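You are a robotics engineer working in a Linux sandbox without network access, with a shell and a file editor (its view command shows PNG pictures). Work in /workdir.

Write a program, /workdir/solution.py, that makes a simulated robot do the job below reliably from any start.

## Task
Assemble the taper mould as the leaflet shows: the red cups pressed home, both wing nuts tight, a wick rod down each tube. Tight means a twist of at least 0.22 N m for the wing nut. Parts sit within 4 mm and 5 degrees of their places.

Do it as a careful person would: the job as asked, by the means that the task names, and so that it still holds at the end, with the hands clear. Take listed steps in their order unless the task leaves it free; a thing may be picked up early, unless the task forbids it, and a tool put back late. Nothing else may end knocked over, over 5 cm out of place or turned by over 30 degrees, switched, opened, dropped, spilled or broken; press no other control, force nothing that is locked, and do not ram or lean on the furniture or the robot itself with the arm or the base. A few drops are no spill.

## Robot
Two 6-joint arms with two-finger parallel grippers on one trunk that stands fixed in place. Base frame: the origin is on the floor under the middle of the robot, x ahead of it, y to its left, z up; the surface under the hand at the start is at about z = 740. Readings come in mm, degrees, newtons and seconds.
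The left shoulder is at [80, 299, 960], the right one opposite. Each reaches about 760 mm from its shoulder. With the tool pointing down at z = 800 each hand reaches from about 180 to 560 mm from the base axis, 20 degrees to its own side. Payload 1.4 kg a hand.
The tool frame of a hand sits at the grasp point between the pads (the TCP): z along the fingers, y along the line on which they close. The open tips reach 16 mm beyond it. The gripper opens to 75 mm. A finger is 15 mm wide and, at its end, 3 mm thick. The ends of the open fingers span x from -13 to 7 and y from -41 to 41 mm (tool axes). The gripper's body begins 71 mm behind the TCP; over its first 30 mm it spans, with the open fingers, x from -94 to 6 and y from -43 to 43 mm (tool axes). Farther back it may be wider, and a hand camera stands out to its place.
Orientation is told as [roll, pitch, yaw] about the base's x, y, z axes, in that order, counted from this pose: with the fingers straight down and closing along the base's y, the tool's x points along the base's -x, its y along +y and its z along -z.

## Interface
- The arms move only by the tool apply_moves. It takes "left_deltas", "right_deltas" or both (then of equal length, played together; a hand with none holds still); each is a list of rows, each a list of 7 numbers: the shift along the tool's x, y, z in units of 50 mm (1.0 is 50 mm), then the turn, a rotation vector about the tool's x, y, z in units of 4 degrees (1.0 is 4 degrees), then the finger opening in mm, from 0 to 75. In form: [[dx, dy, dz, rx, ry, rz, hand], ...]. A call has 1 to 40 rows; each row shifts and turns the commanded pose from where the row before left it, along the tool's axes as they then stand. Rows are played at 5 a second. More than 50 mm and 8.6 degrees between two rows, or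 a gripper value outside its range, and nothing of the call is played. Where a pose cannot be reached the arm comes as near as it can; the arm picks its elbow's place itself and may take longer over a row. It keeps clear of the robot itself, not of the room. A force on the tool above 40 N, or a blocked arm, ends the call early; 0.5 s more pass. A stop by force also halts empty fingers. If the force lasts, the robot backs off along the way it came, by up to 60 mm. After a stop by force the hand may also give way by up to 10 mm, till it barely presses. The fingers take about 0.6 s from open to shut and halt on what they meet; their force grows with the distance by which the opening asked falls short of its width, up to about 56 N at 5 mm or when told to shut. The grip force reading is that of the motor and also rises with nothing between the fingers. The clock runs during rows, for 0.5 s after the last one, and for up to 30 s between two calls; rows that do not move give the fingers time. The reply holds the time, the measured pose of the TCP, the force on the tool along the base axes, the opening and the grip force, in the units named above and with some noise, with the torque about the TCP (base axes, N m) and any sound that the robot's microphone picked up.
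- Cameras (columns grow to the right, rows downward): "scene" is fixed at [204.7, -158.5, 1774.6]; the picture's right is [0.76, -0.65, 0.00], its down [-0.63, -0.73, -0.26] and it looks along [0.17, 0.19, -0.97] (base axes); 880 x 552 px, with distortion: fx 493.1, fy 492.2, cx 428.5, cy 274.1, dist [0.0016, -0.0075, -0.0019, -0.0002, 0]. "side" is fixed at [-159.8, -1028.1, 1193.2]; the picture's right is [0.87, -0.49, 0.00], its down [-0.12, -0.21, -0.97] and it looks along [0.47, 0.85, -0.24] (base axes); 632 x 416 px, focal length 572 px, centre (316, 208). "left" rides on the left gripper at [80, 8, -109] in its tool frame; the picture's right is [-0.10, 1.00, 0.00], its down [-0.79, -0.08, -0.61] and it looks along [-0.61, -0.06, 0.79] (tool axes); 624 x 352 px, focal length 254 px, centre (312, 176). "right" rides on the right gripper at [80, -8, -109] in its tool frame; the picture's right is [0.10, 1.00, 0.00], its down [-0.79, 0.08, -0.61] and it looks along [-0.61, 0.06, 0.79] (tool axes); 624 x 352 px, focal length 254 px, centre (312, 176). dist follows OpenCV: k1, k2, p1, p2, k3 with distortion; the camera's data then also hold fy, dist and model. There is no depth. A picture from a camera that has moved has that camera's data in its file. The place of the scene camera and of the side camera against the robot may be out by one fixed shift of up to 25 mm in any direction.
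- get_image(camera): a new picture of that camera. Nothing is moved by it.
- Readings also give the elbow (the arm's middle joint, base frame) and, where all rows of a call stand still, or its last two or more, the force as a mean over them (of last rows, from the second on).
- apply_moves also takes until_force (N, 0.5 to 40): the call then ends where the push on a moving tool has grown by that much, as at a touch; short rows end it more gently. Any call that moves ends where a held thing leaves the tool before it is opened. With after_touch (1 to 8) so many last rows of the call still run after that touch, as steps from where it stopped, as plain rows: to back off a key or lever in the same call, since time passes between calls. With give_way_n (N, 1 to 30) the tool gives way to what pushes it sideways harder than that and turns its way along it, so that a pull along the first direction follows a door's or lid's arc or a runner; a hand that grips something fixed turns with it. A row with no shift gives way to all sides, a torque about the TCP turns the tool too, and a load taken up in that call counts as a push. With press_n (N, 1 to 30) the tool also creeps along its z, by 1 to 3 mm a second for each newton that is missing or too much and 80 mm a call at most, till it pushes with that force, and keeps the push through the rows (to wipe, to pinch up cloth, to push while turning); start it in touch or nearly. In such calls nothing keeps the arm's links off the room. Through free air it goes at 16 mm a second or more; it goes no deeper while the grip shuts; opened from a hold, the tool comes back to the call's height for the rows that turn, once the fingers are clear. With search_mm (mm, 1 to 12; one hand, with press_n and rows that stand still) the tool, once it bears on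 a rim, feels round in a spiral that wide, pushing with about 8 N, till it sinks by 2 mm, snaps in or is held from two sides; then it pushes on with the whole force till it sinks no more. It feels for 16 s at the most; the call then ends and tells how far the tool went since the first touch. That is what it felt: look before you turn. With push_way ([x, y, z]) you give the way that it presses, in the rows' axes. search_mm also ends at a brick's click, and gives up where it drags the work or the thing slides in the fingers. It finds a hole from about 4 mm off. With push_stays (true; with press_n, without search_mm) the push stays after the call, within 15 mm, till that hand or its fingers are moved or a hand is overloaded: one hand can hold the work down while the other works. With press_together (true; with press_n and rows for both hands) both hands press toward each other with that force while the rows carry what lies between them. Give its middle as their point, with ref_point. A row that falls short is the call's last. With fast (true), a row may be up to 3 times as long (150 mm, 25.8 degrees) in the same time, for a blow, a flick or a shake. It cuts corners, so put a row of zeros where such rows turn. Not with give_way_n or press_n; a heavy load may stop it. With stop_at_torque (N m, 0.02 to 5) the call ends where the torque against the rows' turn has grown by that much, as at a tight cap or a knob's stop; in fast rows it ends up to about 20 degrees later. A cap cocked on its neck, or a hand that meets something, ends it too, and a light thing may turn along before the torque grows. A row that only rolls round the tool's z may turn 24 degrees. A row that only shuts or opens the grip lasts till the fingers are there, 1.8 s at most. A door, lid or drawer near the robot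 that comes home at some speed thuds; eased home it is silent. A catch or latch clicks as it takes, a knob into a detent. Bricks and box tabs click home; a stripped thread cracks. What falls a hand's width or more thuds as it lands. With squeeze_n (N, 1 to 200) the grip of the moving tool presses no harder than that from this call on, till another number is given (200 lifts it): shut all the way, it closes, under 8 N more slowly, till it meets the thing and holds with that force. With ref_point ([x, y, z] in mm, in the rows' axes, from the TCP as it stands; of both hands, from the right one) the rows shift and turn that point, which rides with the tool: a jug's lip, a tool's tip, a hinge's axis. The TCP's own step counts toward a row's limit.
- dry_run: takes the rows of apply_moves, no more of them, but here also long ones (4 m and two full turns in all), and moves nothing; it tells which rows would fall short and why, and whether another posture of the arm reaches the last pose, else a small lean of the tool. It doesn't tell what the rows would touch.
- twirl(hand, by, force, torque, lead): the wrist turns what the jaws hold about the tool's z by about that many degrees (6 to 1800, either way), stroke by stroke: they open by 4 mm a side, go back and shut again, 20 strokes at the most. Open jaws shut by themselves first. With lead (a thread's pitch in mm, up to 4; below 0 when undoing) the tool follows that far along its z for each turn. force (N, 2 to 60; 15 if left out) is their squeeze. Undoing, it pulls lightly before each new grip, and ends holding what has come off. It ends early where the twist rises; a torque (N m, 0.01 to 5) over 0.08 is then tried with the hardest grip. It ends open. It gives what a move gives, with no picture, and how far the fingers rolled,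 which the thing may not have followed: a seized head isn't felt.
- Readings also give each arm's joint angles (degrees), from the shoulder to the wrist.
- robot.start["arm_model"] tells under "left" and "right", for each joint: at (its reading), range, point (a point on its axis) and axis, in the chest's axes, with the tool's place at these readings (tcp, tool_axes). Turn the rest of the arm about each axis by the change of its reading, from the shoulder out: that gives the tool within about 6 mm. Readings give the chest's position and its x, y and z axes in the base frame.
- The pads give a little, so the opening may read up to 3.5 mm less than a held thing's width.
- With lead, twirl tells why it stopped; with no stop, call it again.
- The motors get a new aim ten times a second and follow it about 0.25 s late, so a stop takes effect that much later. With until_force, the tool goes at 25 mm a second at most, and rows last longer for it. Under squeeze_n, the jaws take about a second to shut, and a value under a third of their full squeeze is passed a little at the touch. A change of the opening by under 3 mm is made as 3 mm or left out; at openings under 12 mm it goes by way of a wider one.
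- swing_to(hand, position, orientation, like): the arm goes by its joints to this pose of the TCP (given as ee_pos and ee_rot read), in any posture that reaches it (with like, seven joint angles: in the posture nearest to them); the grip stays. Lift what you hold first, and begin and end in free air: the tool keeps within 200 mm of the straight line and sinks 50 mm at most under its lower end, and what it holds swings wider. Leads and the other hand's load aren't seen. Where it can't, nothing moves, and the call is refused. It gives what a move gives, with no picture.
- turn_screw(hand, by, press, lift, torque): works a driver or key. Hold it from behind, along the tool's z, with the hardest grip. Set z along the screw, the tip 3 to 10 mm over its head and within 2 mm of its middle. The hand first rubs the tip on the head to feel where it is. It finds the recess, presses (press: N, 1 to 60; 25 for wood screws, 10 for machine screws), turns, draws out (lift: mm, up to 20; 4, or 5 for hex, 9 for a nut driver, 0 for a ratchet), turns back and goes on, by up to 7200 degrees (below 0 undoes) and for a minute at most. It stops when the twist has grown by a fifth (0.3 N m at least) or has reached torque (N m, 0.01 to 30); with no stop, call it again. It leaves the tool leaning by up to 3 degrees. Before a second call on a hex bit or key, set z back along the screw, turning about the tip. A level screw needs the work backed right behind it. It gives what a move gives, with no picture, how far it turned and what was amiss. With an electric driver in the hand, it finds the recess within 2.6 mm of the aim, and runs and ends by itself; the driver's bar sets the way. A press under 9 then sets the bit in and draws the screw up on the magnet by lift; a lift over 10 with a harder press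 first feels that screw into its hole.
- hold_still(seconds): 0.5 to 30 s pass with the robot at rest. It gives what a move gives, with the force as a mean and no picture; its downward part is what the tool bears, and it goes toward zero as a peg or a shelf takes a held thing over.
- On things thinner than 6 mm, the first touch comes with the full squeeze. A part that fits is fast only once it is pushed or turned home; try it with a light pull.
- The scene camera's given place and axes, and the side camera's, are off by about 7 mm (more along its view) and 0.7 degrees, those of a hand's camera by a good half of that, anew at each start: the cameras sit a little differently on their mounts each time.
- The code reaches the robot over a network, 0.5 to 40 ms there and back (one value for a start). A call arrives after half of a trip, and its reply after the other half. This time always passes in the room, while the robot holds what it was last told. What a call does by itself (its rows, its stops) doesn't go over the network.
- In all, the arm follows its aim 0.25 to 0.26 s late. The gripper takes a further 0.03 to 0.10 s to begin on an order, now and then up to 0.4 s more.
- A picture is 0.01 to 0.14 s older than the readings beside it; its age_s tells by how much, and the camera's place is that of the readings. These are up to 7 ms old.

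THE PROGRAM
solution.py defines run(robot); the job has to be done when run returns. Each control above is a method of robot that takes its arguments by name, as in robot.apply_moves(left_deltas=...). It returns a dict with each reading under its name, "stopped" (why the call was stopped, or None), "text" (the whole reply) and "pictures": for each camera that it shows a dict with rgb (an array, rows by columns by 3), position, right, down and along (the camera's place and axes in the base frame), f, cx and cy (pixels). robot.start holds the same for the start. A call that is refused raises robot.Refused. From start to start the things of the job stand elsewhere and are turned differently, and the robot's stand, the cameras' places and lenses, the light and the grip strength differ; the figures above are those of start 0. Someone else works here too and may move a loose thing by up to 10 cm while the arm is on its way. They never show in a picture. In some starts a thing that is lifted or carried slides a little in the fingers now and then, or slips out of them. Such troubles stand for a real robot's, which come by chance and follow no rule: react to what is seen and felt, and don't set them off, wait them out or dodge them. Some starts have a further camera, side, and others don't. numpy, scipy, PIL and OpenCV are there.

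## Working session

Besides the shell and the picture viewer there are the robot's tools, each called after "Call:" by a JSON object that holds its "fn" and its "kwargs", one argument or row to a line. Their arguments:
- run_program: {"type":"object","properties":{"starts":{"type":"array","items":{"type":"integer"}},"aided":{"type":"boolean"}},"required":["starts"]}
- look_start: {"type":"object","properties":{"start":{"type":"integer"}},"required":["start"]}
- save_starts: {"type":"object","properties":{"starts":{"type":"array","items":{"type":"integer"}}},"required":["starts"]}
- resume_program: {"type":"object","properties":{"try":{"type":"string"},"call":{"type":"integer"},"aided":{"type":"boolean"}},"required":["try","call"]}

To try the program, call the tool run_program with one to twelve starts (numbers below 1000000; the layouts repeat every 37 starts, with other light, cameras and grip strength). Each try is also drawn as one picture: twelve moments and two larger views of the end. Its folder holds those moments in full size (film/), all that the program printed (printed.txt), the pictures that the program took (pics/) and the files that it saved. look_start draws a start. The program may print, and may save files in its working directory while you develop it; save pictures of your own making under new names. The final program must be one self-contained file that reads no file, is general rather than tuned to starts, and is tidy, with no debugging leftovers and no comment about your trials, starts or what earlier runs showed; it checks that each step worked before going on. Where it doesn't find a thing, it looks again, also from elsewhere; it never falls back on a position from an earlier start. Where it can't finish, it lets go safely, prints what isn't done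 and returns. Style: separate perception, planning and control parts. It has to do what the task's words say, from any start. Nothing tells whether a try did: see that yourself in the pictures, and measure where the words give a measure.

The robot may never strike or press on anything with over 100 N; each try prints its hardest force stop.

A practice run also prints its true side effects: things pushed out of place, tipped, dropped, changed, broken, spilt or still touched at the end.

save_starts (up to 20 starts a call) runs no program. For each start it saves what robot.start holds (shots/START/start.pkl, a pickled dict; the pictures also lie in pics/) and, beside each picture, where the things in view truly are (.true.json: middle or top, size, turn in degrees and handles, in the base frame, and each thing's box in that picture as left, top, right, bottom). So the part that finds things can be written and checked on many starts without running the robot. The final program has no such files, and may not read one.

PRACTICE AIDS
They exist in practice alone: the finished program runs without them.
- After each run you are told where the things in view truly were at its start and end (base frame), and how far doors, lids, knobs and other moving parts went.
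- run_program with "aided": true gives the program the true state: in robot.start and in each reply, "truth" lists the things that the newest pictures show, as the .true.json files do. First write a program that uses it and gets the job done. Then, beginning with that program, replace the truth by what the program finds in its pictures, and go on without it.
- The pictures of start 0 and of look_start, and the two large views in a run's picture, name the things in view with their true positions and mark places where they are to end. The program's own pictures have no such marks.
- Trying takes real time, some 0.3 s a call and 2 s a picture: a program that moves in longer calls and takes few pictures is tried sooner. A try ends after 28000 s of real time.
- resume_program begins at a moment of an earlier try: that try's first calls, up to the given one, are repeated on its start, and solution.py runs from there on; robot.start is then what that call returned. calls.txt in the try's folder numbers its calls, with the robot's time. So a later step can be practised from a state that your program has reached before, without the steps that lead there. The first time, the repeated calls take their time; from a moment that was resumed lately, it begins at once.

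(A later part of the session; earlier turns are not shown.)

Call:
{"fn": "run_program", "kwargs": {
  "starts": [111,112,113,117,122,127,146,119,145,124,114,118],
  "aided": true
}}

```text
start 111: the program ran to its end; ended at 1607 s after 701 calls; force stops 0; side effects: none; picture: runs/025_start111/film.png
truly, at the start (base frame, mm): mould tube middle [367.0, 179.0, 794.0], turned 23.0 degrees; wick rod middle [364.0, -290.0, 810.0], turned -90.0 degrees; mould tube middle [372.0, 121.0, 794.0], turned 68.0 degrees; wick rod middle [434.0, -291.0, 810.0], turned -90.0 degrees; mould tube middle [458.0, 365.0, 794.0], turned 141.0 degrees; wick rod middle [504.0, -290.0, 810.0], turned -90.0 degrees; mould tube middle [506.0, 271.0, 794.0], turned 41.0 degrees; wick rod middle [576.0, -290.0, 810.0], turned -90.0 degrees; guide plate middle [587.0, 30.0, 771.0], turned -90.0 degrees; tip cup middle [461.0, 443.0, 756.0], turned -175.0 degrees; tip cup middle [371.0, 288.0, 768.0], turned -156.0 degrees; tip cup middle [323.0, 5.0, 768.0], turned -21.0 degrees; tip cup middle [658.0, 273.0, 756.0], turned 88.0 degrees; wing nut middle [371.0, -221.0, 760.0], turned -45.0 degrees; wing nut middle [563.0, -155.0, 760.0], turned -54.0 degrees; mould base middle [460.0, 30.0, 812.0], turned -90.0 degrees
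truly, at the end (base frame, mm): mould tube middle [460.0, 56.0, 826.0], turned 9.0 degrees; wick rod middle [461.0, 109.0, 828.0], turned -2.0 degrees; mould tube middle [461.0, 108.0, 826.0], turned 64.0 degrees; wick rod middle [461.0, 4.0, 828.0], turned -180.0 degrees; mould tube middle [460.0, 4.0, 826.0], turned 96.0 degrees; wick rod middle [460.0, 57.0, 828.0], turned 0.0 degrees; mould tube middle [460.0, -48.0, 826.0], turned -18.0 degrees; wick rod middle [460.0, -47.0, 828.0], turned -180.0 degrees; guide plate middle [460.0, 30.0, 849.0], turned -90.0 degrees; tip cup middle [460.0, -48.0, 782.0], turned -8.0 degrees; tip cup middle [460.0, 108.0, 782.0], turned -176.0 degrees; tip cup middle [460.0, 56.0, 782.0], turned -36.0 degrees; tip cup middle [460.0, 4.0, 782.0], turned -38.0 degrees; wing nut middle [460.0, 162.0, 863.0], turned 54.0 degrees; wing nut middle [460.0, -102.0, 863.0], turned 101.0 degrees
done True

start 112: the program ran to its end; ended at 1295 s after 574 calls; force stops 0; side effects: none; picture: runs/025_start112/film.png
truly, at the start (base frame, mm): mould tube middle [460.0, 295.0, 794.0], turned -152.0 degrees; wick rod middle [414.0, -289.0, 810.0], turned -90.0 degrees; mould tube middle [586.0, 313.0, 794.0], turned 76.0 degrees; wick rod middle [484.0, -290.0, 810.0], turned -90.0 degrees; mould tube middle [390.0, 279.0, 794.0], turned 2.0 degrees; wick rod middle [554.0, -290.0, 810.0], turned -90.0 degrees; mould tube middle [389.0, 194.0, 794.0], turned 97.0 degrees; wick rod middle [626.0, -290.0, 810.0], turned -90.0 degrees; guide plate middle [637.0, 30.0, 771.0], turned -90.0 degrees; tip cup middle [369.0, -12.0, 768.0], turned 64.0 degrees; tip cup middle [634.0, 403.0, 768.0], turned 69.0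 degrees; tip cup middle [609.0, 223.0, 768.0], turned -141.0 degrees; tip cup middle [463.0, 237.0, 768.0], turned -94.0 degrees; wing nut middle [612.0, -204.0, 760.0], turned -168.0 degrees; wing nut middle [507.0, -204.0, 760.0], turned -63.0 degrees
truly, at the end (base frame, mm): mould tube middle [510.0, 56.0, 826.0], turned 178.0 degrees; wick rod middle [415.0, -289.0, 810.0], turned -90.0 degrees; mould tube middle [510.0, 4.0, 826.0], turned 30.0 degrees; wick rod middle [484.0, -290.0, 810.0], turned -90.0 degrees; mould tube middle [510.0, 108.0, 826.0], turned -28.0 degrees; wick rod middle [554.0, -290.0, 810.0], turned -90.0 degrees; mould tube middle [510.0, -48.0, 826.0], turned 68.0 degrees; wick rod middle [624.0, -290.0, 810.0], turned -90.0 degrees; guide plate middle [510.0, 30.0, 849.0], turned -90.0 degrees; tip cup middle [510.0, 108.0, 782.0], turned 57.0 degrees; tip cup middle [510.0, -48.0, 782.0], turned -7.0 degrees; tip cup middle [510.0, 4.0, 782.0], turned -178.0 degrees; tip cup middle [510.0, 56.0, 782.0], turned -81.0 degrees; wing nut middle [615.0, -174.0, 760.0], turned 178.0 degrees; wing nut middle [510.0, 162.0, 863.0], turned 52.0 degrees
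done False

start 113: the program ran to its end; ended at 1756 s after 790 calls; force stops 0; side effects: none; picture: runs/025_start113/film.png
truly, at the start (base frame, mm): mould tube middle [269.0, 94.0, 752.0], turned 89.0 degrees; wick rod middle [364.0, -340.0, 810.0], turned -90.0 degrees; mould tube middle [524.0, 239.0, 794.0], turned -31.0 degrees; wick rod middle [434.0, -341.0, 810.0], turned -90.0 degrees; mould tube middle [447.0, 244.0, 794.0], turned 161.0 degrees; wick rod middle [504.0, -340.0, 810.0], turned -90.0 degrees; mould tube middle [620.0, 319.0, 794.0], turned 99.0 degrees; wick rod middle [576.0, -340.0, 810.0], turned -90.0 degrees; guide plate middle [587.0, -20.0, 771.0], turned -90.0 degrees; tip cup middle [326.0, 178.0, 768.0], turned 16.0 degrees; tip cup middle [359.0, 24.0, 768.0], turned 128.0 degrees; tip cup middle [469.0, 196.0, 768.0], turned -77.0 degrees; tip cup middle [397.0, 349.0, 768.0], turned -74.0 degrees; wing nut middle [473.0, -415.0, 748.0], turned 29.0 degrees; wing nut middle [498.0, -275.0, 760.0], turned 78.0 degrees; mould base middle [460.0, -20.0, 812.0], turned -90.0 degrees
truly, at the end (base frame, mm): mould tube middle [460.0, -98.0, 826.0], turned -93.0 degrees; wick rod middle [461.0, 57.0, 828.0], turned 0.0 degrees; mould tube middle [460.0, 6.0, 826.0], turned -61.0 degrees; wick rod middle [460.0, -46.0, 828.0], turned 0.0 degrees; mould tube middle [460.0, 58.0, 826.0], turned 146.0 degrees; wick rod middle [460.0, 7.0, 828.0], turned 0.0 degrees; mould tube middle [460.0, -46.0, 826.0], turned 54.0 degrees; wick rod middle [248.0, -268.0, 743.0], turned 70.0 degrees; guide plate middle [461.0, -20.0, 849.0], turned -90.0 degrees; tip cup middle [460.0, 58.0, 782.0], turned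 -30.0 degrees; tip cup middle [460.0, -98.0, 782.0], turned 109.0 degrees; tip cup middle [460.0, -46.0, 782.0], turned -89.0 degrees; tip cup middle [460.0, 6.0, 782.0], turned -112.0 degrees; wing nut middle [460.0, -152.0, 863.0], turned -107.0 degrees; wing nut middle [460.0, 112.0, 863.0], turned 39.0 degrees
done False

start 117: the program ran to its end; ended at 1609 s after 701 calls; force stops 0; side effects: none; picture: runs/025_start117/film.png
truly, at the start (base frame, mm): mould tube middle [433.0, 252.0, 794.0], turned -153.0 degrees; wick rod middle [414.0, -440.0, 810.0], turned -90.0 degrees; mould tube middle [368.0, -34.0, 794.0], turned 147.0 degrees; wick rod middle [484.0, -441.0, 810.0], turned -90.0 degrees; mould tube middle [521.0, 205.0, 794.0], turned -105.0 degrees; wick rod middle [554.0, -440.0, 810.0], turned -90.0 degrees; mould tube middle [598.0, 209.0, 794.0], turned 17.0 degrees; wick rod middle [626.0, -441.0, 810.0], turned -90.0 degrees; guide plate middle [637.0, -120.0, 771.0], turned -90.0 degrees; tip cup middle [479.0, 149.0, 768.0], turned -45.0 degrees; tip cup middle [421.0, 26.0, 768.0], turned 15.0 degrees; tip cup middle [393.0, 173.0, 768.0], turned 28.0 degrees; tip cup middle [551.0, 142.0, 768.0], turned 61.0 degrees; wing nut middle [426.0, -389.0, 760.0], turned -112.0 degrees; wing nut middle [479.0, -396.0, 760.0], turned -13.0 degrees
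truly, at the end (base frame, mm): mould tube middle [510.0, -42.0, 826.0], turned 160.0 degrees; wick rod middle [510.0, -42.0, 828.0], turned 0.0 degrees; mould tube middle [510.0, -146.0, 826.0], turned 117.0 degrees; wick rod middle [510.0, -93.0, 828.0], turned -1.0 degrees; mould tube middle [510.0, -94.0, 826.0], turned 177.0 degrees; wick rod middle [510.0, -146.0, 828.0], turned 0.0 degrees; mould tube middle [510.0, -198.0, 826.0], turned -14.0 degrees; wick rod middle [509.0, -198.0, 828.0], turned 0.0 degrees; guide plate middle [509.0, -120.0, 849.0], turned -90.0 degrees; tip cup middle [510.0, -94.0, 782.0], turned -62.0 degrees; tip cup middle [510.0, -146.0, 782.0], turned -20.0 degrees; tip cup middle [510.0, -198.0, 782.0], turned -22.0 degrees; tip cup middle [510.0, -42.0, 782.0], turned 13.0 degrees; wing nut middle [510.0, 12.0, 863.0], turned 37.0 degrees; wing nut middle [510.0, -252.0, 863.0], turned 70.0 degrees
done True

start 122: the program ran to its end; ended at 778 s after 377 calls; force stops 0; side effects: none; picture: runs/025_start122/film.png
truly, at the start (base frame, mm): mould tube middle [339.0, 403.0, 752.0], turned 5.0 degrees; wick rod middle [314.0, -340.0, 810.0], turned -90.0 degrees; mould tube middle [512.0, 340.0, 794.0], turned -84.0 degrees; wick rod middle [384.0, -341.0, 810.0], turned -90.0 degrees; mould tube middle [239.0, 410.0, 752.0], turned 2.0 degrees; wick rod middle [454.0, -340.0, 810.0], turned -90.0 degrees; mould tube middle [576.0, 256.0, 794.0], turned 147.0 degrees; wick rod middle [526.0, -340.0, 810.0], turned -90.0 degrees; guide plate middle [537.0, -20.0, 771.0], turned -90.0 degrees; tip cup middle [424.0, 289.0, 768.0], turned 147.0 degrees; tip cup middle [267.0, 116.0, 768.0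], turned 45.0 degrees; tip cup middle [292.0, 214.0, 768.0], turned 93.0 degrees; tip cup middle [307.0, -15.0, 768.0], turned -31.0 degrees; wing nut middle [291.0, -399.0, 757.0], turned -75.0 degrees; wing nut middle [421.0, -209.0, 760.0], turned 57.0 degrees; mould base middle [410.0, -20.0, 812.0], turned -90.0 degrees
truly, at the end (base frame, mm): mould tube middle [410.0, -98.0, 826.0], turned -180.0 degrees; wick rod middle [314.0, -339.0, 810.0], turned -90.0 degrees; mould tube middle [487.0, 93.0, 765.0], turned 7.0 degrees; wick rod middle [384.0, -340.0, 810.0], turned -90.0 degrees; mould tube middle [410.0, -46.0, 826.0], turned -149.0 degrees; wick rod middle [454.0, -340.0, 810.0], turned -90.0 degrees; mould tube middle [696.0, 289.0, 752.0], turned -9.0 degrees; wick rod middle [526.0, -340.0, 810.0], turned -90.0 degrees; guide plate middle [537.0, -20.0, 771.0], turned -90.0 degrees; tip cup middle [410.0, 58.0, 782.0], turned 82.0 degrees; tip cup middle [410.0, 6.0, 782.0], turned 18.0 degrees; tip cup middle [410.0, -46.0, 782.0], turned 55.0 degrees; tip cup middle [410.0, -98.0, 782.0], turned -55.0 degrees; wing nut middle [292.0, -399.0, 757.0], turned -76.0 degrees; wing nut middle [421.0, -209.0, 760.0], turned 57.0 degrees
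done False

start 127: the program ran to its end; ended at 1726 s after 779 calls; force stops 0; side effects: none; picture: runs/025_start127/film.png
truly, at the start (base frame, mm): mould tube middle [524.0, 286.0, 794.0], turned 101.0 degrees; wick rod middle [364.0, -289.0, 810.0], turned -90.0 degrees; mould tube middle [319.0, 143.0, 794.0], turned 165.0 degrees; wick rod middle [434.0, -290.0, 810.0], turned -90.0 degrees; mould tube middle [342.0, 459.0, 752.0], turned 2.0 degrees; wick rod middle [504.0, -290.0, 810.0], turned -90.0 degrees; mould tube middle [543.0, 383.0, 794.0], turned 6.0 degrees; wick rod middle [576.0, -290.0, 810.0], turned -90.0 degrees; guide plate middle [587.0, 30.0, 771.0], turned -90.0 degrees; tip cup middle [342.0, 70.0, 768.0], turned 96.0 degrees; tip cup middle [464.0, 314.0, 768.0], turned 95.0 degrees; tip cup middle [332.0, 253.0, 768.0], turned 84.0 degrees; tip cup middle [338.0, 193.0, 768.0], turned 142.0 degrees; wing nut middle [472.0, -251.0, 760.0], turned -107.0 degrees; wing nut middle [464.0, -183.0, 760.0], turned -115.0 degrees; mould base middle [460.0, 30.0, 812.0], turned -90.0 degrees
truly, at the end (base frame, mm): mould tube middle [460.0, 108.0, 826.0], turned 72.0 degrees; wick rod middle [460.0, 108.0, 828.0], turned 1.0 degrees; mould tube middle [460.0, 56.0, 826.0], turned 165.0 degrees; wick rod middle [460.0, 5.0, 828.0], turned -179.0 degrees; mould tube middle [460.0, -48.0, 826.0], turned -164.0 degrees; wick rod middle [460.0, 55.0, 828.0], turned 0.0 degrees; mould tube middle [460.0, 4.0, 826.0], turned -73.0 degrees; wick rod middle [460.0, -47.0, 828.0], turned 1.0 degrees; guide plate middle [461.0, 30.0, 849.0], turned -90.0 degrees; tip cup middle [460.0, 56.0, 782.0], turned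 124.0 degrees; tip cup middle [460.0, -48.0, 782.0], turned 2.0 degrees; tip cup middle [460.0, 108.0, 782.0], turned 64.0 degrees; tip cup middle [460.0, 4.0, 782.0], turned 61.0 degrees; wing nut middle [460.0, -102.0, 863.0], turned 101.0 degrees; wing nut middle [460.0, 162.0, 863.0], turned 53.0 degrees
done True

start 146: the program ran to its end; ended at 1594 s after 744 calls; force stops 0; side effects: none; picture: runs/025_start146/film.png
truly, at the start (base frame, mm): mould tube middle [529.0, 267.0, 794.0], turned -77.0 degrees; wick rod middle [364.0, -339.0, 810.0], turned -90.0 degrees; mould tube middle [428.0, 237.0, 794.0], turned 47.0 degrees; wick rod middle [434.0, -340.0, 810.0], turned -90.0 degrees; mould tube middle [358.0, 337.0, 794.0], turned -175.0 degrees; wick rod middle [504.0, -340.0, 810.0], turned -90.0 degrees; mould tube middle [582.0, 358.0, 794.0], turned 92.0 degrees; wick rod middle [576.0, -340.0, 810.0], turned -90.0 degrees; guide plate middle [587.0, -20.0, 771.0], turned -90.0 degrees; tip cup middle [352.0, -123.0, 768.0], turned -5.0 degrees; tip cup middle [286.0, 239.0, 756.0], turned 88.0 degrees; tip cup middle [410.0, 355.0, 768.0], turned 169.0 degrees; tip cup middle [311.0, 134.0, 768.0], turned 175.0 degrees; wing nut middle [453.0, -269.0, 760.0], turned 77.0 degrees; wing nut middle [359.0, -391.0, 760.0], turned -8.0 degrees
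truly, at the end (base frame, mm): mould tube middle [460.0, 6.0, 826.0], turned -106.0 degrees; wick rod middle [460.0, -45.0, 828.0], turned 0.0 degrees; mould tube middle [460.0, 58.0, 826.0], turned 32.0 degrees; wick rod middle [460.0, 59.0, 828.0], turned -1.0 degrees; mould tube middle [460.0, -46.0, 826.0], turned 126.0 degrees; wick rod middle [460.0, 7.0, 828.0], turned 0.0 degrees; mould tube middle [460.0, -98.0, 826.0], turned 25.0 degrees; wick rod middle [460.0, -98.0, 828.0], turned 0.0 degrees; guide plate middle [461.0, -20.0, 849.0], turned -90.0 degrees; tip cup middle [460.0, -98.0, 782.0], turned -8.0 degrees; tip cup middle [460.0, -46.0, 782.0], turned 11.0 degrees; tip cup middle [460.0, 6.0, 782.0], turned 108.0 degrees; tip cup middle [460.0, 58.0, 782.0], turned 152.0 degrees; wing nut middle [460.0, -152.0, 863.0], turned 85.0 degrees; wing nut middle [460.0, 112.0, 863.0], turned -143.0 degrees
done True

start 119: the program ran to its end; ended at 1372 s after 615 calls; force stops 0; side effects: none; picture: runs/025_start119/film.png
truly, at the start (base frame, mm): mould tube middle [365.0, 79.0, 794.0], turned 164.0 degrees; wick rod middle [364.0, -340.0, 810.0], turned -90.0 degrees; mould tube middle [316.0, 180.0, 794.0], turned -88.0 degrees; wick rod middle [434.0, -341.0, 810.0], turned -90.0 degrees; mould tube middle [601.0, 313.0, 794.0], turned 175.0 degrees; wick rod middle [504.0, -340.0, 810.0], turned -90.0 degrees; mould tube middle [378.0, 238.0, 794.0], turned 101.0 degrees; wick rod middle [576.0, -340.0, 810.0], turned -90.0 degrees; guide plate middle [587.0, -20.0, 771.0], turned -90.0 degrees; tip cup middle [313.0, -101.0, 768.0], turned -5.0 degrees; tip cup middle [606.0, 396.0, 756.0], turned -1.0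 degrees; tip cup middle [507.0, 245.0, 768.0], turned 91.0 degrees; tip cup middle [662.0, 235.0, 756.0], turned -97.0 degrees; wing nut middle [443.0, -230.0, 760.0], turned 21.0 degrees; wing nut middle [517.0, -415.0, 750.0], turned 60.0 degrees; mould base middle [460.0, -20.0, 812.0], turned -90.0 degrees
truly, at the end (base frame, mm): mould tube middle [460.0, -46.0, 826.0], turned 135.0 degrees; wick rod middle [365.0, -339.0, 810.0], turned -90.0 degrees; mould tube middle [460.0, 58.0, 826.0], turned -87.0 degrees; wick rod middle [436.0, -341.0, 810.0], turned -90.0 degrees; mould tube middle [460.0, -98.0, 826.0], turned 124.0 degrees; wick rod middle [506.0, -340.0, 810.0], turned -90.0 degrees; mould tube middle [460.0, 6.0, 826.0], turned 101.0 degrees; wick rod middle [574.0, -340.0, 810.0], turned -90.0 degrees; guide plate middle [460.0, -20.0, 849.0], turned -90.0 degrees; tip cup middle [460.0, -98.0, 782.0], turned -24.0 degrees; tip cup middle [460.0, -46.0, 782.0], turned -156.0 degrees; tip cup middle [460.0, 58.0, 782.0], turned 64.0 degrees; tip cup middle [460.0, 6.0, 782.0], turned -79.0 degrees; wing nut middle [460.0, -152.0, 863.0], turned 86.0 degrees; wing nut middle [537.0, -418.0, 747.0], turned 72.0 degrees
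done False

start 145: the program ran to its end; ended at 2648 s after 1069 calls; force stops 0; side effects: none; picture: runs/025_start145/film.png
truly, at the start (base frame, mm): mould tube middle [517.0, 453.0, 794.0], turned 116.0 degrees; wick rod middle [414.0, -240.0, 810.0], turned -90.0 degrees; mould tube middle [465.0, 378.0, 794.0], turned -99.0 degrees; wick rod middle [484.0, -241.0, 810.0], turned -90.0 degrees; mould tube middle [412.0, 203.0, 794.0], turned 124.0 degrees; wick rod middle [554.0, -240.0, 810.0], turned -90.0 degrees; mould tube middle [577.0, 403.0, 794.0], turned 145.0 degrees; wick rod middle [626.0, -241.0, 810.0], turned -90.0 degrees; guide plate middle [637.0, 80.0, 771.0], turned -90.0 degrees; tip cup middle [364.0, 344.0, 768.0], turned -145.0 degrees; tip cup middle [448.0, 324.0, 768.0], turned -69.0 degrees; tip cup middle [570.0, 277.0, 768.0], turned -100.0 degrees; tip cup middle [648.0, 380.0, 768.0], turned -12.0 degrees; wing nut middle [573.0, -295.0, 757.0], turned 103.0 degrees; wing nut middle [517.0, -156.0, 760.0], turned -35.0 degrees; mould base middle [510.0, 80.0, 812.0], turned -90.0 degrees
truly, at the end (base frame, mm): mould tube middle [510.0, 105.0, 826.0], turned 75.0 degrees; wick rod middle [11.0, 215.0, 49.0], turned 32.0 degrees; mould tube middle [509.0, 53.0, 826.0], turned -135.0 degrees; wick rod middle [509.0, 158.0, 828.0], turned 179.0 degrees; mould tube middle [509.0, 158.0, 826.0], turned 123.0 degrees; wick rod middle [575.0, 23.0, 756.0], turned -170.0 degrees; mould tube middle [510.0, 2.0, 826.0], turned 100.0 degrees; wick rod middle [509.0, 106.0, 828.0], turned -180.0 degrees; guide plate middle [510.0, 79.0, 849.0], turned -90.0 degrees; tip cup middle [510.0, 158.0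, 782.0], turned 134.0 degrees; tip cup middle [509.0, 106.0, 782.0], turned -41.0 degrees; tip cup middle [509.0, 54.0, 782.0], turned -149.0 degrees; tip cup middle [509.0, 2.0, 782.0], turned -64.0 degrees; wing nut middle [509.0, -52.0, 863.0], turned 99.0 degrees; wing nut middle [510.0, 212.0, 863.0], turned 57.0 degrees
done False

start 124: the program ran to its end; ended at 767 s after 359 calls; force stops 0; side effects: none; picture: runs/025_start124/film.png
truly, at the start (base frame, mm): mould tube middle [382.0, 27.0, 794.0], turned 39.0 degrees; wick rod middle [414.0, -339.0, 810.0], turned -90.0 degrees; mould tube middle [411.0, 208.0, 794.0], turned -151.0 degrees; wick rod middle [484.0, -340.0, 810.0], turned -90.0 degrees; mould tube middle [318.0, 153.0, 752.0], turned -70.0 degrees; wick rod middle [554.0, -340.0, 810.0], turned -90.0 degrees; mould tube middle [585.0, 244.0, 794.0], turned 144.0 degrees; wick rod middle [626.0, -340.0, 810.0], turned -90.0 degrees; guide plate middle [637.0, -20.0, 771.0], turned -90.0 degrees; tip cup middle [402.0, 97.0, 768.0], turned 73.0 degrees; tip cup middle [659.0, 197.0, 768.0], turned 67.0 degrees; tip cup middle [433.0, 319.0, 768.0], turned -23.0 degrees; tip cup middle [326.0, 310.0, 756.0], turned -91.0 degrees; wing nut middle [442.0, -407.0, 750.0], turned 163.0 degrees; wing nut middle [558.0, -237.0, 760.0], turned 25.0 degrees; mould base middle [510.0, -20.0, 812.0], turned -90.0 degrees
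truly, at the end (base frame, mm): mould tube middle [510.0, -98.0, 826.0], turned 23.0 degrees; wick rod middle [414.0, -339.0, 810.0], turned -90.0 degrees; mould tube middle [510.0, 58.0, 826.0], turned 179.0 degrees; wick rod middle [484.0, -340.0, 810.0], turned -90.0 degrees; mould tube middle [318.0, 153.0, 752.0], turned -70.0 degrees; wick rod middle [554.0, -340.0, 810.0], turned -90.0 degrees; mould tube middle [510.0, 6.0, 826.0], turned 113.0 degrees; wick rod middle [626.0, -340.0, 810.0], turned -90.0 degrees; guide plate middle [637.0, -20.0, 771.0], turned -90.0 degrees; tip cup middle [510.0, 6.0, 782.0], turned 58.0 degrees; tip cup middle [510.0, -98.0, 782.0], turned 27.0 degrees; tip cup middle [510.0, 58.0, 782.0], turned -119.0 degrees; tip cup middle [510.0, -46.0, 782.0], turned 99.0 degrees; wing nut middle [442.0, -407.0, 750.0], turned 164.0 degrees; wing nut middle [558.0, -237.0, 760.0], turned 25.0 degrees
done False

start 114: the program ran to its end; ended at 1563 s after 702 calls; force stops 0; side effects: none; picture: runs/025_start114/film.png
truly, at the start (base frame, mm): mould tube middle [386.0, 38.0, 794.0], turned -176.0 degrees; wick rod middle [414.0, -339.0, 810.0], turned -90.0 degrees; mould tube middle [305.0, 35.0, 752.0], turned -93.0 degrees; wick rod middle [484.0, -340.0, 810.0], turned -90.0 degrees; mould tube middle [316.0, 216.0, 752.0], turned -89.0 degrees; wick rod middle [554.0, -340.0, 810.0], turned -90.0 degrees; mould tube middle [421.0, 150.0, 794.0], turned 128.0 degrees; wick rod middle [626.0, -340.0, 810.0], turned -90.0 degrees; guide plate middle [637.0, -20.0, 771.0], turned -90.0 degrees; tip cup middle [613.0, 159.0, 768.0], turned -177.0 degrees; tip cup middle [404.0, -92.0, 768.0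], turned -124.0 degrees; tip cup middle [503.0, 213.0, 768.0], turned -19.0 degrees; tip cup middle [529.0, 385.0, 756.0], turned 2.0 degrees; wing nut middle [536.0, -217.0, 760.0], turned -39.0 degrees; wing nut middle [635.0, -232.0, 760.0], turned -76.0 degrees; mould base middle [510.0, -20.0, 812.0], turned -90.0 degrees
truly, at the end (base frame, mm): mould tube middle [510.0, -98.0, 826.0], turned 166.0 degrees; wick rod middle [415.0, -339.0, 810.0], turned -90.0 degrees; mould tube middle [510.0, 6.0, 826.0], turned 76.0 degrees; wick rod middle [486.0, -340.0, 810.0], turned -90.0 degrees; mould tube middle [510.0, -46.0, 826.0], turned 30.0 degrees; wick rod middle [555.0, -339.0, 810.0], turned -90.0 degrees; mould tube middle [510.0, 58.0, 826.0], turned 112.0 degrees; wick rod middle [624.0, -341.0, 810.0], turned -90.0 degrees; guide plate middle [510.0, -20.0, 849.0], turned -90.0 degrees; tip cup middle [510.0, -46.0, 782.0], turned 162.0 degrees; tip cup middle [510.0, -98.0, 782.0], turned -122.0 degrees; tip cup middle [510.0, 58.0, 782.0], turned -90.0 degrees; tip cup middle [510.0, 6.0, 782.0], turned -104.0 degrees; wing nut middle [399.0, -66.0, 760.0], turned -75.0 degrees; wing nut middle [510.0, 112.0, 863.0], turned 53.0 degrees
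done False

start 118: the program ran to its end; ended at 681 s after 434 calls; force stops 5, the hardest at 61 N; side effects: none; picture: runs/025_start118/film.png
truly, at the start (base frame, mm): mould tube middle [643.0, 371.0, 794.0], turned 28.0 degrees; wick rod middle [414.0, -240.0, 810.0], turned -90.0 degrees; mould tube middle [435.0, 222.0, 794.0], turned 167.0 degrees; wick rod middle [484.0, -241.0, 810.0], turned -90.0 degrees; mould tube middle [407.0, 271.0, 794.0], turned -56.0 degrees; wick rod middle [554.0, -240.0, 810.0], turned -90.0 degrees; mould tube middle [491.0, 337.0, 794.0], turned -167.0 degrees; wick rod middle [626.0, -241.0, 810.0], turned -90.0 degrees; guide plate middle [637.0, 80.0, 771.0], turned -90.0 degrees; tip cup middle [649.0, 496.0, 756.0], turned 2.0 degrees; tip cup middle [369.0, 346.0, 768.0], turned -88.0 degrees; tip cup middle [364.0, 107.0, 768.0], turned 69.0 degrees; tip cup middle [372.0, 173.0, 768.0], turned 151.0 degrees; wing nut middle [420.0, -181.0, 760.0], turned 65.0 degrees; wing nut middle [480.0, -172.0, 760.0], turned -153.0 degrees
truly, at the end (base frame, mm): mould tube middle [643.0, 371.0, 794.0], turned 28.0 degrees; wick rod middle [414.0, -239.0, 810.0], turned -90.0 degrees; mould tube middle [510.0, 158.0, 826.0], turned 167.0 degrees; wick rod middle [484.0, -240.0, 810.0], turned -90.0 degrees; mould tube middle [510.0, 106.0, 826.0], turned -72.0 degrees; wick rod middle [554.0, -240.0, 810.0], turned -90.0 degrees; mould tube middle [616.0, 11.0, 787.0], turned -105.0 degrees; wick rod middle [626.0, -240.0, 810.0], turned -90.0 degrees; guide plate middle [637.0, 80.0, 771.0], turned -90.0 degrees; tip cup middle [510.0, 2.0, 782.0], turned -165.0 degrees; tip cup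 middle [510.0, 106.0, 782.0], turned -129.0 degrees; tip cup middle [510.0, 158.0, 782.0], turned 66.0 degrees; tip cup middle [510.0, 54.0, 782.0], turned 136.0 degrees; wing nut middle [420.0, -181.0, 760.0], turned 65.0 degrees; wing nut middle [480.0, -171.0, 760.0], turned -153.0 degrees
Refused('row 1 steps farther than a row can; nothing moved')
```

```bash
cd /workdir; cat dev/lg.sh; for s in 112 114 119; do echo "== $s"; grep -E "TAKE|PUT|INTERR|!!|LOSE|SEARCH|LOOK FAILED|DONE|LOGERR|TURN" runs/025_start$s/log.txt | awk '/nut/{f=1} f' | cut -c1-170 | head -48; done
```

```text
#!/bin/bash
# lg.sh run from to [pattern]
grep -E "${4:-sunk|pressed|settled|INTERR|!!|PUT|TAKE|let go|held|Error}" /workdir/runs/$1/log.txt | sed -E 's/cpu[0-9.]+ //; s/ M \[[^]]*\]//; s/ tyaw -?[0-9]+//; s/ n=[0-9]+//; s/ +/ /g; s/\[ /[/g' | awk -v a=$2 -v b=$3 '$1>=a && $1<=b' | cut -c1-${W:-165}
== 112
 360  787 TAKE right nut [  -3.3 -233.6  759.8] tilt 120 err [-0.3  0.4 -0.2] ttilt 119 tyaw -63 cost 23.3 slant 0 open 54
 371  807  PUT None cost 23.7 cpu0.1 [-118.7  -27.8  764.2] slant 1
 377  818 TAKE right nut [-120.8  -30.6  759.9] tilt 119 err [ 0.2 -0.6 -0.1] ttilt 119 tyaw -31 cost 14.2 slant 48 open 54
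 388  837  PUT None cost 13.9 cpu0.1 [-121.1  -28.9  761.9] slant 41
 395  857 TAKE left nut [-121.2  -29.3  763.4] tilt 0 err [ 2.8 -3.3  0.4] ttilt 0 tyaw 48 cost 1.2 slant 8 open 54
 397  863 INTERR Trying again: the part lies otherwise than it seemed.
 399  866 TAKE left nut [-122.6  -27.7  759.8] tilt 128 err [ 1.4 -1.7 -3.2] ttilt 0 tyaw 48 cost 24.2 slant 8 open 54
 401  867 INTERR Trying again: the part lies otherwise than it seemed.
 403  870 TAKE left nut [-123.3  -26.5  762. ] tilt 2 err [ 0.7 -0.5 -1. ] ttilt 0 tyaw 48 cost 1.2 slant 5 open 54
 414  887  PUT 1 cost 0.1 cpu0.0 [  0. 132. 866.] slant 8
 426  906 TURN left lean 2 cost 0.6
 481 1128    !! stopped in row 6 (left hand): the torque grew by the amount asked; the commanded pose is now the measured one
 492 1143 TAKE right nut [ 102.1 -234.4  759.3] tilt 121 err [ 0.1 -0.4 -0.7] ttilt 119 tyaw -168 cost 27.6 slant 24 open 39
 502 1162   LOSE nut [ 102.9 -234.6  758.7] tilt 121 err [ 0.9 -3.6 -1.3] ttilt 119 tyaw 179
 502 1162 INTERR Trying again: the fingers shut to 16.0 mm on the wing nut.
 504 1165 SEARCH wing nut
 506 1170 TAKE right nut [ 102.2 -231.1  759.9] tilt 119 err [ 0.2 -0.1 -0.1] ttilt 119 tyaw 179 cost 26.1 slant 24 open 39
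 516 1190   LOSE nut [ 101.9 -231.5  759.9] tilt 121 err [-3.1 -3.5 -0.1] ttilt 95 tyaw 179
 516 1190 INTERR Trying again: the fingers shut to 10.8 mm on the wing nut.
 518 1193 TAKE right nut [ 149.3 -442.8  757.6] tilt 65 cost 15.6 slant 27 open 50
 522 1197   LOSE nut [ 149.3 -442.8  757.6] tilt 65
 522 1197 INTERR Trying again: the part isn't where it was.
 524 1200 TAKE right nut [  44.1 -244.9  763.6] tilt 7 cost 12.9 slant 27 open 53
 528 1205   LOSE nut [  44.1 -244.9  763.6] tilt 7
 528 1205 INTERR Trying again: the part isn't where it was.
 530 1208 TAKE right nut [ 108.9 -228.1  758.4] tilt 92 err [ 3.9 -0.1 -1.6] ttilt 95 tyaw 179 cost 26.6 slant 24 open 37
 540 1224   LOSE nut [ 104.2 -228.2  760.6] tilt 97 err [ 1.2 -7.2  0.6] ttilt 95 tyaw 174
 540 1224 INTERR Trying again: the fingers shut to 11.6 mm on the wing nut.
 542 1227 TAKE right nut [  98.8 -376.9  766.2] tilt 43 cost 18.5 slant 12 open 45
 544 1231   LOSE nut [  98.8 -376.9  766.2] tilt 43
 544 1231 INTERR Trying again: the part isn't where it was.
 546 1234 SEARCH wing nut
 548 1238 TAKE right nut [ 102.1 -220.3  759.8] tilt 116 err [-0.9  0.7 -0.2] ttilt 95 tyaw 174 cost 25.6 slant 24 open 39
 550 1244 INTERR Trying again: the part lies otherwise than it seemed.
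 552 1247 TAKE right nut [ 101.8 -221.1  760.2] tilt 93 err [-1.2 -0.1  0.2] ttilt 95 tyaw 174 cost 26.6 slant 24 open 37
 561 1264   LOSE nut [ 102.5 -221.   759.3] tilt 94 err [ -3.5 -17.   -1.7] ttilt 95 tyaw 174
 561 1264 INTERR Trying again: the fingers shut to 12.3 mm on the wing nut.
 563 1267 SEARCH wing nut
 565 1272 TAKE right nut [ 110.1 -205.5  760.1] tilt 103 err [ 5.1 -1.5  0.1] ttilt 95 tyaw 178 cost 26.9 slant 24 open 38
 567 1278 INTERR Trying again: the part lies otherwise than it seemed.
 569 1281 TAKE right nut [ 103.7 -204.9  760.2] tilt 91 err [-1.3 -0.9  0.2] ttilt 95 tyaw 178 cost 20.5 slant 12 open 54
 571 1284 INTERR Trying again: the part lies otherwise than it seemed.
 574 1294 NOT DONE
== 114
 101  176   LOSE nut [ 124.6 -211.3  760.4] tilt 95 err [-0.4  0.7  0.4] ttilt 119 tyaw -76
 106  186   LOSE tube [  53.7 -178.7  778.2] tilt 90
 107  188  PUT 1 cost 1.5 cpu0.0 [  0. -26. 782.] slant 30
 125  228    !!  heard: snap
 128  231 TAKE left cup [ 19.6 406.  755.1] tilt 90 err [ 0.6  1.  -0.9] ttilt 90 tyaw 2 cost 7.3 slant 40 open 48
 139  252  PUT 2 cost 4.6 cpu0.0 [  0.  26. 782.] slant 53
 144  260   LOOK FAILED
 152  271   LOOK FAILED
 158  277   LOOK FAILED
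 165  293   LOOK FAILED
 169  302 TAKE right cup [  0.  26. 782.] tilt 0 err [ 0.  0. -1.] ttilt 0 tyaw -99 cost 2.8 slant 23 open 48
 181  330    !! stopped in row 7 (right hand): the arm was blocked (hand on something outside); the commanded pose is now the measured one
 181  330 INTERR Trying again: stopped in row 7 (right hand): the arm was blocked (hand on something outside); the commanded pose is now the measured one.
 184  333  PUT 2 cost 2.0 cpu0.0 [  0.  26. 782.] slant 23
 205  378    !! stopped in row 7 (right hand): the arm was blocked (hand on something outside); the commanded pose is now the measured one
 205  378 INTERR Trying again: stopped in row 7 (right hand): the arm was blocked (hand on something outside); the commanded pose is now the measured one.
 208  381  PUT None cost 9.7 cpu0.4 [-120. -105.  768.] slant 23
 214  394 TAKE right cup [-119.1 -103.9  768. ] tilt 0 err [-1.1 -0.9  0. ] ttilt 0 tyaw -129 cost 1.4 slant 22 open 48
 216  396   LOSE tube [-224.2   85.3  752. ] tilt 90 err [-19.2  30.3   0. ] ttilt 90 tyaw -93
 224  409  PUT 2 cost 0.9 cpu0.0 [  0.  26. 782.] slant 23
 225  410    !! stopped in row 3 (right hand): the held thing left the tool; the commanded pose is now the measured one
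 225  410 INTERR Trying again: stopped in row 3 (right hand): the held thing left the tool; the commanded pose is now the measured one.
 226  411   LOSE cup [-100.2  -93.8  801.2] tilt 0 err [12.8 12.2 33.2] ttilt 0 tyaw -123
 228  414 SEARCH cup
 230  418 TAKE right cup [-113.7 -106.4  768. ] tilt 0 err [-0.7 -0.4 -0. ] ttilt 0 tyaw -123 cost 1.4 slant 22 open 48
 240  436  PUT 2 cost 0.8 cpu0.0 [  0.  26. 782.] slant 23
 258  476    !!  heard: snap
 261  478 TAKE right tube [-123.8   58.1  793.9] tilt 0 err [ 0.2  0.1 -0.1] ttilt 0 tyaw -176 cost 0.5 slant 15 open 40
 272  497  PUT 0 cost 0.2 cpu0.0 [  0. -78. 826.] slant 15
 296  572 INTERR Trying again: the tube doesn't go in.
 298  575    !!  heard: pop
 298  575  PUT 0 cost 0.2 cpu0.0 [  0. -78. 826.] slant 15
 320  628    !!  heard: snap
 324  638 TAKE left tube [-88.8 170.1 793.7] tilt 0 err [ 0.2  0.1 -0.3] ttilt 0 tyaw 128 cost 0.8 slant 15 open 40
 335  656  PUT 3 cost 0.7 cpu0.0 [  0.  78. 826.] slant 15
 352  686 TAKE left tube [-194.5  234.8  751.9] tilt 90 err [-0.5 -1.2 -0.1] ttilt 90 tyaw -89 cost 12.6 slant 0 open 40
 363  708  PUT None cost 11.9 cpu0.4 [-105.   30.  765.] slant 0
 370  727 TAKE right tube [-103.4   29.8  765. ] tilt 90 err [ 0.6 -0.2 -0. ] ttilt 90 tyaw -89 cost 3.8 slant 53 open 40
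 381  748  PUT 1 cost 1.6 cpu0.0 [  0. -26. 826.] slant 37
 394  774 TAKE right tube [-205.4   54.7  751.4] tilt 89 err [-0.4 -0.3 -0.6] ttilt 90 tyaw -93 cost 15.9 slant 8 open 40
 396  782   LOSE nut [-243.1  206.   750.6] tilt 2
 396  782   LOSE nut [-242.8  162.5  752.5] tilt 148
 396  782   LOSE nut [-242.6  249.3  756.3] tilt 88
 398  785   LOSE nut [-243.1  184.7  751.7] tilt 10
 404  797  PUT None cost 15.0 cpu0.3 [-120.   30.  765.] slant 8
 410  809 TAKE right tube [-119.1   31.1  765. ] tilt 90 err [-0.1 -0.9 -0. ] ttilt 90 tyaw 1 cost 6.9 slant 45 open 40
 414  814   LOSE tube [170.4 596.7 752. ] tilt 90
 420  826  PUT 2 cost 3.7 cpu0.0 [  0.  26. 826.] slant 45
== 119
 373  781 TAKE right nut [  57.1 -394.1  748.7] tilt 84 err [-4.9  1.9  1.7] ttilt 119 tyaw 53 cost 18.8 slant 17 open 51
 375  788 INTERR Trying again: the part lies otherwise than it seemed.
 377  792 TAKE right nut [ -17.4 -209.3  760.3] tilt 118 err [-0.4  0.7  0.3] ttilt 119 tyaw 21 cost 26.9 slant 36 open 39
 387  812   LOSE nut [ -17.2 -209.5  759.8] tilt 117 err [-3.2  1.5 -0.2] ttilt 95 tyaw 20
 387  812 INTERR Trying again: the fingers shut to 10.7 mm on the wing nut.
 389  815 SEARCH wing nut
 391  819 TAKE right nut [ -15.  -210.9  760.6] tilt 91 err [-1.   0.1  0.6] ttilt 95 tyaw 20 cost 21.3 slant 17 open 50
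 401  840   LOSE nut [ -14.6 -210.5  759.3] tilt 92 err [ 4.4  8.5 -0.7] ttilt 94 tyaw 7
 401  840 INTERR Trying again: the fingers shut to 12.8 mm on the wing nut.
 403  843 SEARCH wing nut
 405  847 TAKE right nut [ -19.9 -219.2  760.3] tilt 97 err [-0.9 -0.2  0.3] ttilt 94 tyaw 7 cost 26.3 slant 12 open 38
 414  868   LOSE nut [ -19.7 -219.7  761.1] tilt 94 err [0.3 3.3 1.1] ttilt 95 tyaw 8
 414  868 INTERR Trying again: the fingers shut to 12.3 mm on the wing nut.
 416  870 SEARCH wing nut
 418  874 TAKE right nut [ -19.7 -222.6  760.3] tilt 96 err [0.3 0.4 0.3] ttilt 95 tyaw 8 cost 26.6 slant 12 open 38
 428  898   LOSE nut [ -20.1 -223.5  760.8] tilt 94 err [-1.1  2.5  0.8] ttilt 95 tyaw 14
 428  898 INTERR Trying again: the fingers shut to 13.0 mm on the wing nut.
 430  900 TAKE right nut [   9.1 -375.2  770. ] tilt 76 cost 18.2 slant 24 open 43
 432  905   LOSE rod [ 102.7 -458.9  742.7] tilt 90
 432  905   LOSE nut [   9.1 -375.2  770. ] tilt 76
 432  905 INTERR Trying again: the part isn't where it was.
 434  909 SEARCH wing nut
 436  912 TAKE right nut [ -20.1 -225.4  760.4] tilt 94 err [-1.1  0.6  0.4] ttilt 95 tyaw 14 cost 26.8 slant 24 open 52
 447  931  PUT None cost 24.6 cpu0.2 [-120.5   12.5  767. ] slant 1
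 454  953 TAKE left nut [-120.6   17.   759.9] tilt 119 err [-4.6  3.  -0.1] ttilt 95 tyaw 178 cost 14.3 slant 48 open 54
 456  959 INTERR Trying again: the part lies otherwise than it seemed.
 458  962 TAKE left nut [-115.9   14.3  760.4] tilt 98 err [0.1 0.3 0.4] ttilt 95 tyaw 178 cost 14.1 slant 40 open 53
 469  978  PUT None cost 11.6 cpu0.1 [-120.8   14.5  760.7] slant 39
 476  998 TAKE right nut [-119.3   17.5  763.4] tilt 0 err [3.7 1.5 0.4] ttilt 0 tyaw 135 cost 1.2 slant 8 open 54
 487 1018  PUT 0 cost 0.1 cpu0.0 [   0. -132.  866.] slant 8
 501 1047 TURN right lean 0 cost 0.6
 556 1267    !! stopped in row 8 (right hand): the torque grew by the amount asked; the commanded pose is now the measured one
 564 1275 TAKE right nut [  62.6 -395.4  746.7] tilt 113 err [ 0.6  0.6 -0.3] ttilt 119 tyaw 53 cost 26.2 slant 12 open 39
 574 1297   LOSE nut [  62.4 -395.4  746.3] tilt 118 err [-4.6  1.6 -0.7] ttilt 119 tyaw 34
 574 1297 INTERR Trying again: the fingers shut to 16.5 mm on the wing nut.
 577 1300 SEARCH wing nut
 579 1304 TAKE right nut [  67.  -396.8  747.2] tilt 115 err [0.  0.2 0.2] ttilt 119 tyaw 34 cost 26.9 slant 48 open 49
 583 1312 INTERR Trying again: the part lies otherwise than it seemed.
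 585 1314 TAKE right nut [  67.  -396.6  746.3] tilt 120 err [-0.   0.4 -0.7] ttilt 119 tyaw 34 cost 27.5 slant 24 open 49
 594 1334   LOSE nut [  66.9 -396.8  746.4] tilt 119 err [-8.1  1.2 -0.6] ttilt 119 tyaw 73
 594 1334 INTERR Trying again: the fingers shut to 15.5 mm on the wing nut.
 596 1336 SEARCH wing nut
 598 1340 TAKE right nut [  74.6 -398.   747. ] tilt 116 err [-0.4  0.  -0. ] ttilt 119 tyaw 73 cost 26.1 slant 24 open 39
 606 1355   LOSE nut [  74.9 -398.   746.7] tilt 120 err [-2.1  0.  -0.3] ttilt 119 tyaw 72
 606 1355 INTERR Trying again: the fingers shut to 16.4 mm on the wing nut.
 608 1357 SEARCH wing nut
 610 1361 TAKE right nut [  76.6 -396.7  747.1] tilt 97 err [-0.4  1.3  0.1] ttilt 119 tyaw 72 cost 27.3 slant 24 open 38
 612 1365 INTERR Trying again: the part lies otherwise than it seemed.
```

```bash
cd /workdir; P="TAKE|PUT|INTERR|!!|LOSE [ctrp]|SEARCH|LOOK FAILED|DONE|LOGERR|TURN|Error|Refused"; echo == 114; W=150 dev/lg.sh 025_start114 440 9999 "$P" | grep -v "LOSE tube"| tail -42; echo == 118;  W=170 dev/lg.sh 025_start118 0 9999 "$P" | tail -50
```

```text
== 114
 440 868 TAKE right plate [126.9 -0.2 770.6] tilt 0 err [-0.1 -0.2 -0.4] ttilt 0 cost 26.0 slant 20 open 61
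 451 892 PUT 0 cost 19.9 [0. 0. 849.] slant 20
 483 1001 TAKE right nut [125.1 -212. 759.4] tilt 121 err [0.1 -0. -0.6] ttilt 119 cost 16.2 slant 44 open 54
 494 1020 PUT None cost 15.5 [-121.2 31.2 762.3] slant 41
 501 1042 TAKE left nut [-121.2 30.1 763.4] tilt 0 err [3.8 -4.9 0.4] ttilt 0 cost 1.6 slant 15 open 54
 503 1047 INTERR Trying again: the part lies otherwise than it seemed.
 505 1050 TAKE left nut [-123.6 32.8 760.2] tilt 111 err [1.4 -2.2 -2.8] ttilt 0 cost 23.9 slant 8 open 54
 507 1052 INTERR Trying again: the part lies otherwise than it seemed.
 509 1055 TAKE left nut [-124.6 34.2 762.2] tilt 2 err [0.4 -0.8 -0.8] ttilt 0 cost 1.6 slant 13 open 54
 520 1072 PUT 1 cost 0.4 [0. 132. 866.] slant 14
 532 1090 TURN left lean 4 cost 1.1
 591 1338 !! stopped in row 5 (left hand): the torque grew by the amount asked; the commanded pose is now the measured one
 602 1353 TAKE right nut [26. -197.4 759.7] tilt 119 err [0. -0.4 -0.3] ttilt 119 cost 25.7 slant 0 open 39
 611 1370 INTERR Trying again: the fingers shut to 16.5 mm on the wing nut.
 613 1372 SEARCH wing nut
 615 1377 TAKE right nut [25. -198.6 760.2] tilt 100 err [-0. 0.4 0.2] ttilt 119 cost 15.8 slant 48 open 51
 617 1382 INTERR Trying again: the part lies otherwise than it seemed.
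 619 1385 TAKE right nut [24.5 -197.9 759.8] tilt 121 err [-0.5 1.1 -0.2] ttilt 119 cost 26.1 slant 0 open 39
 628 1401 INTERR Trying again: the fingers shut to 15.9 mm on the wing nut.
 630 1404 TAKE right nut [-1.5 -478.2 757.7] tilt 71 cost 26.8 slant 16 open 44
 632 1407 INTERR Trying again: the part isn't where it was.
 634 1410 TAKE right nut [23.3 -202.1 760.2] tilt 119 err [-0.7 -1.1 0.2] ttilt 119 cost 25.6 slant 12 open 39
 644 1428 INTERR Trying again: the fingers shut to 14.4 mm on the wing nut.
 646 1430 SEARCH wing nut
 648 1435 TAKE right nut [26.3 -203.1 760.2] tilt 98 err [0.3 -0.1 0.2] ttilt 95 cost 21.1 slant 48 open 49
 659 1455 PUT None cost 19.7 [-121.4 31.1 768. ] slant 25
 660 1461 !! stopped in row 20 (right hand): the held thing left the tool; the commanded pose is now the measured one heard: thud
 660 1461 INTERR Trying again: stopped in row 20 (right hand): the held thing left the tool; the commanded pose is now the measured one.
 663 1464 SEARCH wing nut
 665 1470 TAKE left nut [-114. -40.5 760.5] tilt 95 err [1. -0.5 0.5] ttilt 95 cost 12.8 slant 36 open 53
 667 1478 INTERR Trying again: the part lies otherwise than it seemed.
 671 1490 TAKE right nut [-114.1 -39.8 760.6] tilt 94 err [0.9 0.2 0.6] ttilt 95 cost 13.9 slant 40 open 53
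 673 1495 INTERR Trying again: the part lies otherwise than it seemed.
 676 1503 TAKE left nut [-114.6 -40.4 759.7] tilt 97 err [0.4 -0.4 -0.3] ttilt 95 cost 14.4 slant 36 open 53
 687 1524 !! stopped in row 4 (left hand): the held thing left the tool; the commanded pose is now the measured one
 687 1524 INTERR Trying again: stopped in row 4 (left hand): the held thing left the tool; the commanded pose is now the measured one.
 690 1528 PUT None cost 11.1 [-120.5 29.9 759.7] slant 51
 697 1550 TAKE right nut [-120. 30.4 763.4] tilt 0 cost 1.3 slant 8 open 54
 699 1555 INTERR Trying again: the part isn't where it was.
 702 1563 NOT DONE
== 118
 192 363 TAKE left tube [-102.8 190.9 793.8] tilt 0 err [0.2 -0.1 -0.2] ttilt 0 cost 0.4 slant 8 open 40
 202 379 PUT 2 cost 0.2 [0. 26. 826.] slant 8
 214 400 TAKE left tube [-18.7 257. 793.6] tilt 0 err [0.3 -0. -0.4] ttilt 0 cost 0.5 slant 15 open 40
 224 417 PUT 1 cost 0.2 [0. -26. 826.] slant 16
 234 433 LOOK FAILED
 242 444 LOOK FAILED
 247 462 INTERR Trying again: the tube has given way in the fingers.
 249 466 PUT 1 cost 0.2 [0. -26. 826.] slant 16
 265 496 !! heard: thud
 267 497 LOSE tube [0. -26. 826.] tilt 0
 267 497 INTERR Trying again: the tube isn't in its place.
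 269 501 TAKE left tube [133.1 291. 793.6] tilt 0 err [0.1 0. -0.4] ttilt 0 cost 1.3 slant 30 open 40
 279 522 LOSE tube [133.1 291.6 793.3] tilt 0 err [0.1 0.6 -0.7] ttilt 0
 279 522 INTERR Trying again: the fingers shut to 0.0 mm on the tube.
 281 526 TAKE left tube [-76.1 21.3 770.8] tilt 90 cost 3.1 slant 52 open 40
 283 530 LOSE tube [-76.1 21.3 770.8] tilt 90
 283 530 INTERR Trying again: the part isn't where it was.
 285 536 SEARCH tube
 287 541 TAKE left tube [132.8 290.8 794. ] tilt 0 err [-0.2 -0.2 -0. ] ttilt 0 cost 1.3 slant 30 open 40
 298 555 LOSE tube [131.5 292.1 793.6] tilt 0 err [-1.5 1.1 -0.4] ttilt 0
 298 555 INTERR Trying again: the fingers shut to 0.0 mm on the tube.
 301 564 SEARCH tube
 303 568 TAKE left tube [132.7 290.9 794. ] tilt 0 err [-0.3 -0.1 -0. ] ttilt 0 cost 1.3 slant 30 open 40
 309 573 INTERR Trying again: row 1 steps farther than a row can; nothing moved.
 312 577 TAKE left tube [132.7 290.9 794. ] tilt 0 err [-0.3 -0.1 -0. ] ttilt 0 cost 1.3 slant 30 open 40
 317 592 INTERR Trying again: row 1 steps farther than a row can; nothing moved.
 319 600 TAKE left tube [132.7 290.9 794. ] tilt 0 err [-0.3 -0.1 -0. ] ttilt 0 cost 1.3 slant 30 open 40
 323 606 !! stopped in row 11 (left hand): the force on the tool passed its limit at 40 N (the readings are from after the stop); the commanded pose is now the measured o
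 323 606 INTERR Trying again: stopped in row 11 (left hand): the force on the tool passed its limit at 40 N (the readings are from after the stop); the commanded pose is 
 325 609 !! stopped in row 5 (left hand): the force on the tool passed its limit at 40 N (the readings are from after the stop); the commanded pose is now the measured on
 326 609 TAKE left tube [132.7 290.9 794. ] tilt 0 err [-0.3 -0.1 -0. ] ttilt 0 cost 1.3 slant 30 open 40
 327 612 !! stopped in row 6 (left hand): the force on the tool passed its limit at 47 N (the readings are from after the stop); the commanded pose is now the measured on
 327 612 INTERR Trying again: stopped in row 6 (left hand): the force on the tool passed its limit at 47 N (the readings are from after the stop); the commanded pose is n
 329 615 !! stopped in row 13 (left hand): the force on the tool passed its limit at 42 N (the readings are from after the stop); the commanded pose is now the measured o
 330 616 TAKE left tube [132.7 290.9 794. ] tilt 0 err [-0.3 -0.1 -0. ] ttilt 0 cost 1.3 slant 30 open 40
 331 618 !! stopped in row 5 (left hand): the force on the tool passed its limit at 61 N (the readings are from after the stop); the commanded pose is now the measured on
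 331 618 INTERR Trying again: stopped in row 5 (left hand): the force on the tool passed its limit at 61 N (the readings are from after the stop); the commanded pose is n
 335 622 !! stopped (left hand): the arm was blocked (hand on something outside); the commanded pose is now the measured one
 335 622 TAKE left tube [132.7 290.9 794. ] tilt 0 err [-0.3 -0.1 -0. ] ttilt 0 cost 1.3 slant 30 open 40
 344 628 INTERR Trying again: row 1 steps farther than a row can; nothing moved.
 350 633 TAKE left tube [132.7 290.9 794. ] tilt 0 err [-0.3 -0.1 -0. ] ttilt 0 cost 1.3 slant 30 open 40
 359 638 INTERR Trying again: row 1 steps farther than a row can; nothing moved.
 363 642 TAKE left tube [132.7 290.9 794. ] tilt 0 err [-0.3 -0.1 -0. ] ttilt 0 cost 1.3 slant 30 open 40
 372 647 INTERR Trying again: row 1 steps farther than a row can; nothing moved.
 376 650 TAKE left tube [132.7 290.9 794. ] tilt 0 err [-0.3 -0.1 -0. ] ttilt 0 cost 1.3 slant 30 open 40
 386 657 INTERR Trying again: row 1 steps farther than a row can; nothing moved.
 391 661 TAKE left tube [132.7 290.9 794. ] tilt 0 err [-0.3 -0.1 -0. ] ttilt 0 cost 1.3 slant 30 open 40
 401 667 INTERR Trying again: row 1 steps farther than a row can; nothing moved.
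 406 671 TAKE left tube [132.7 290.9 794. ] tilt 0 err [-0.3 -0.1 -0. ] ttilt 0 cost 1.3 slant 30 open 40
 417 678 INTERR Trying again: row 1 steps farther than a row can; nothing moved.
```

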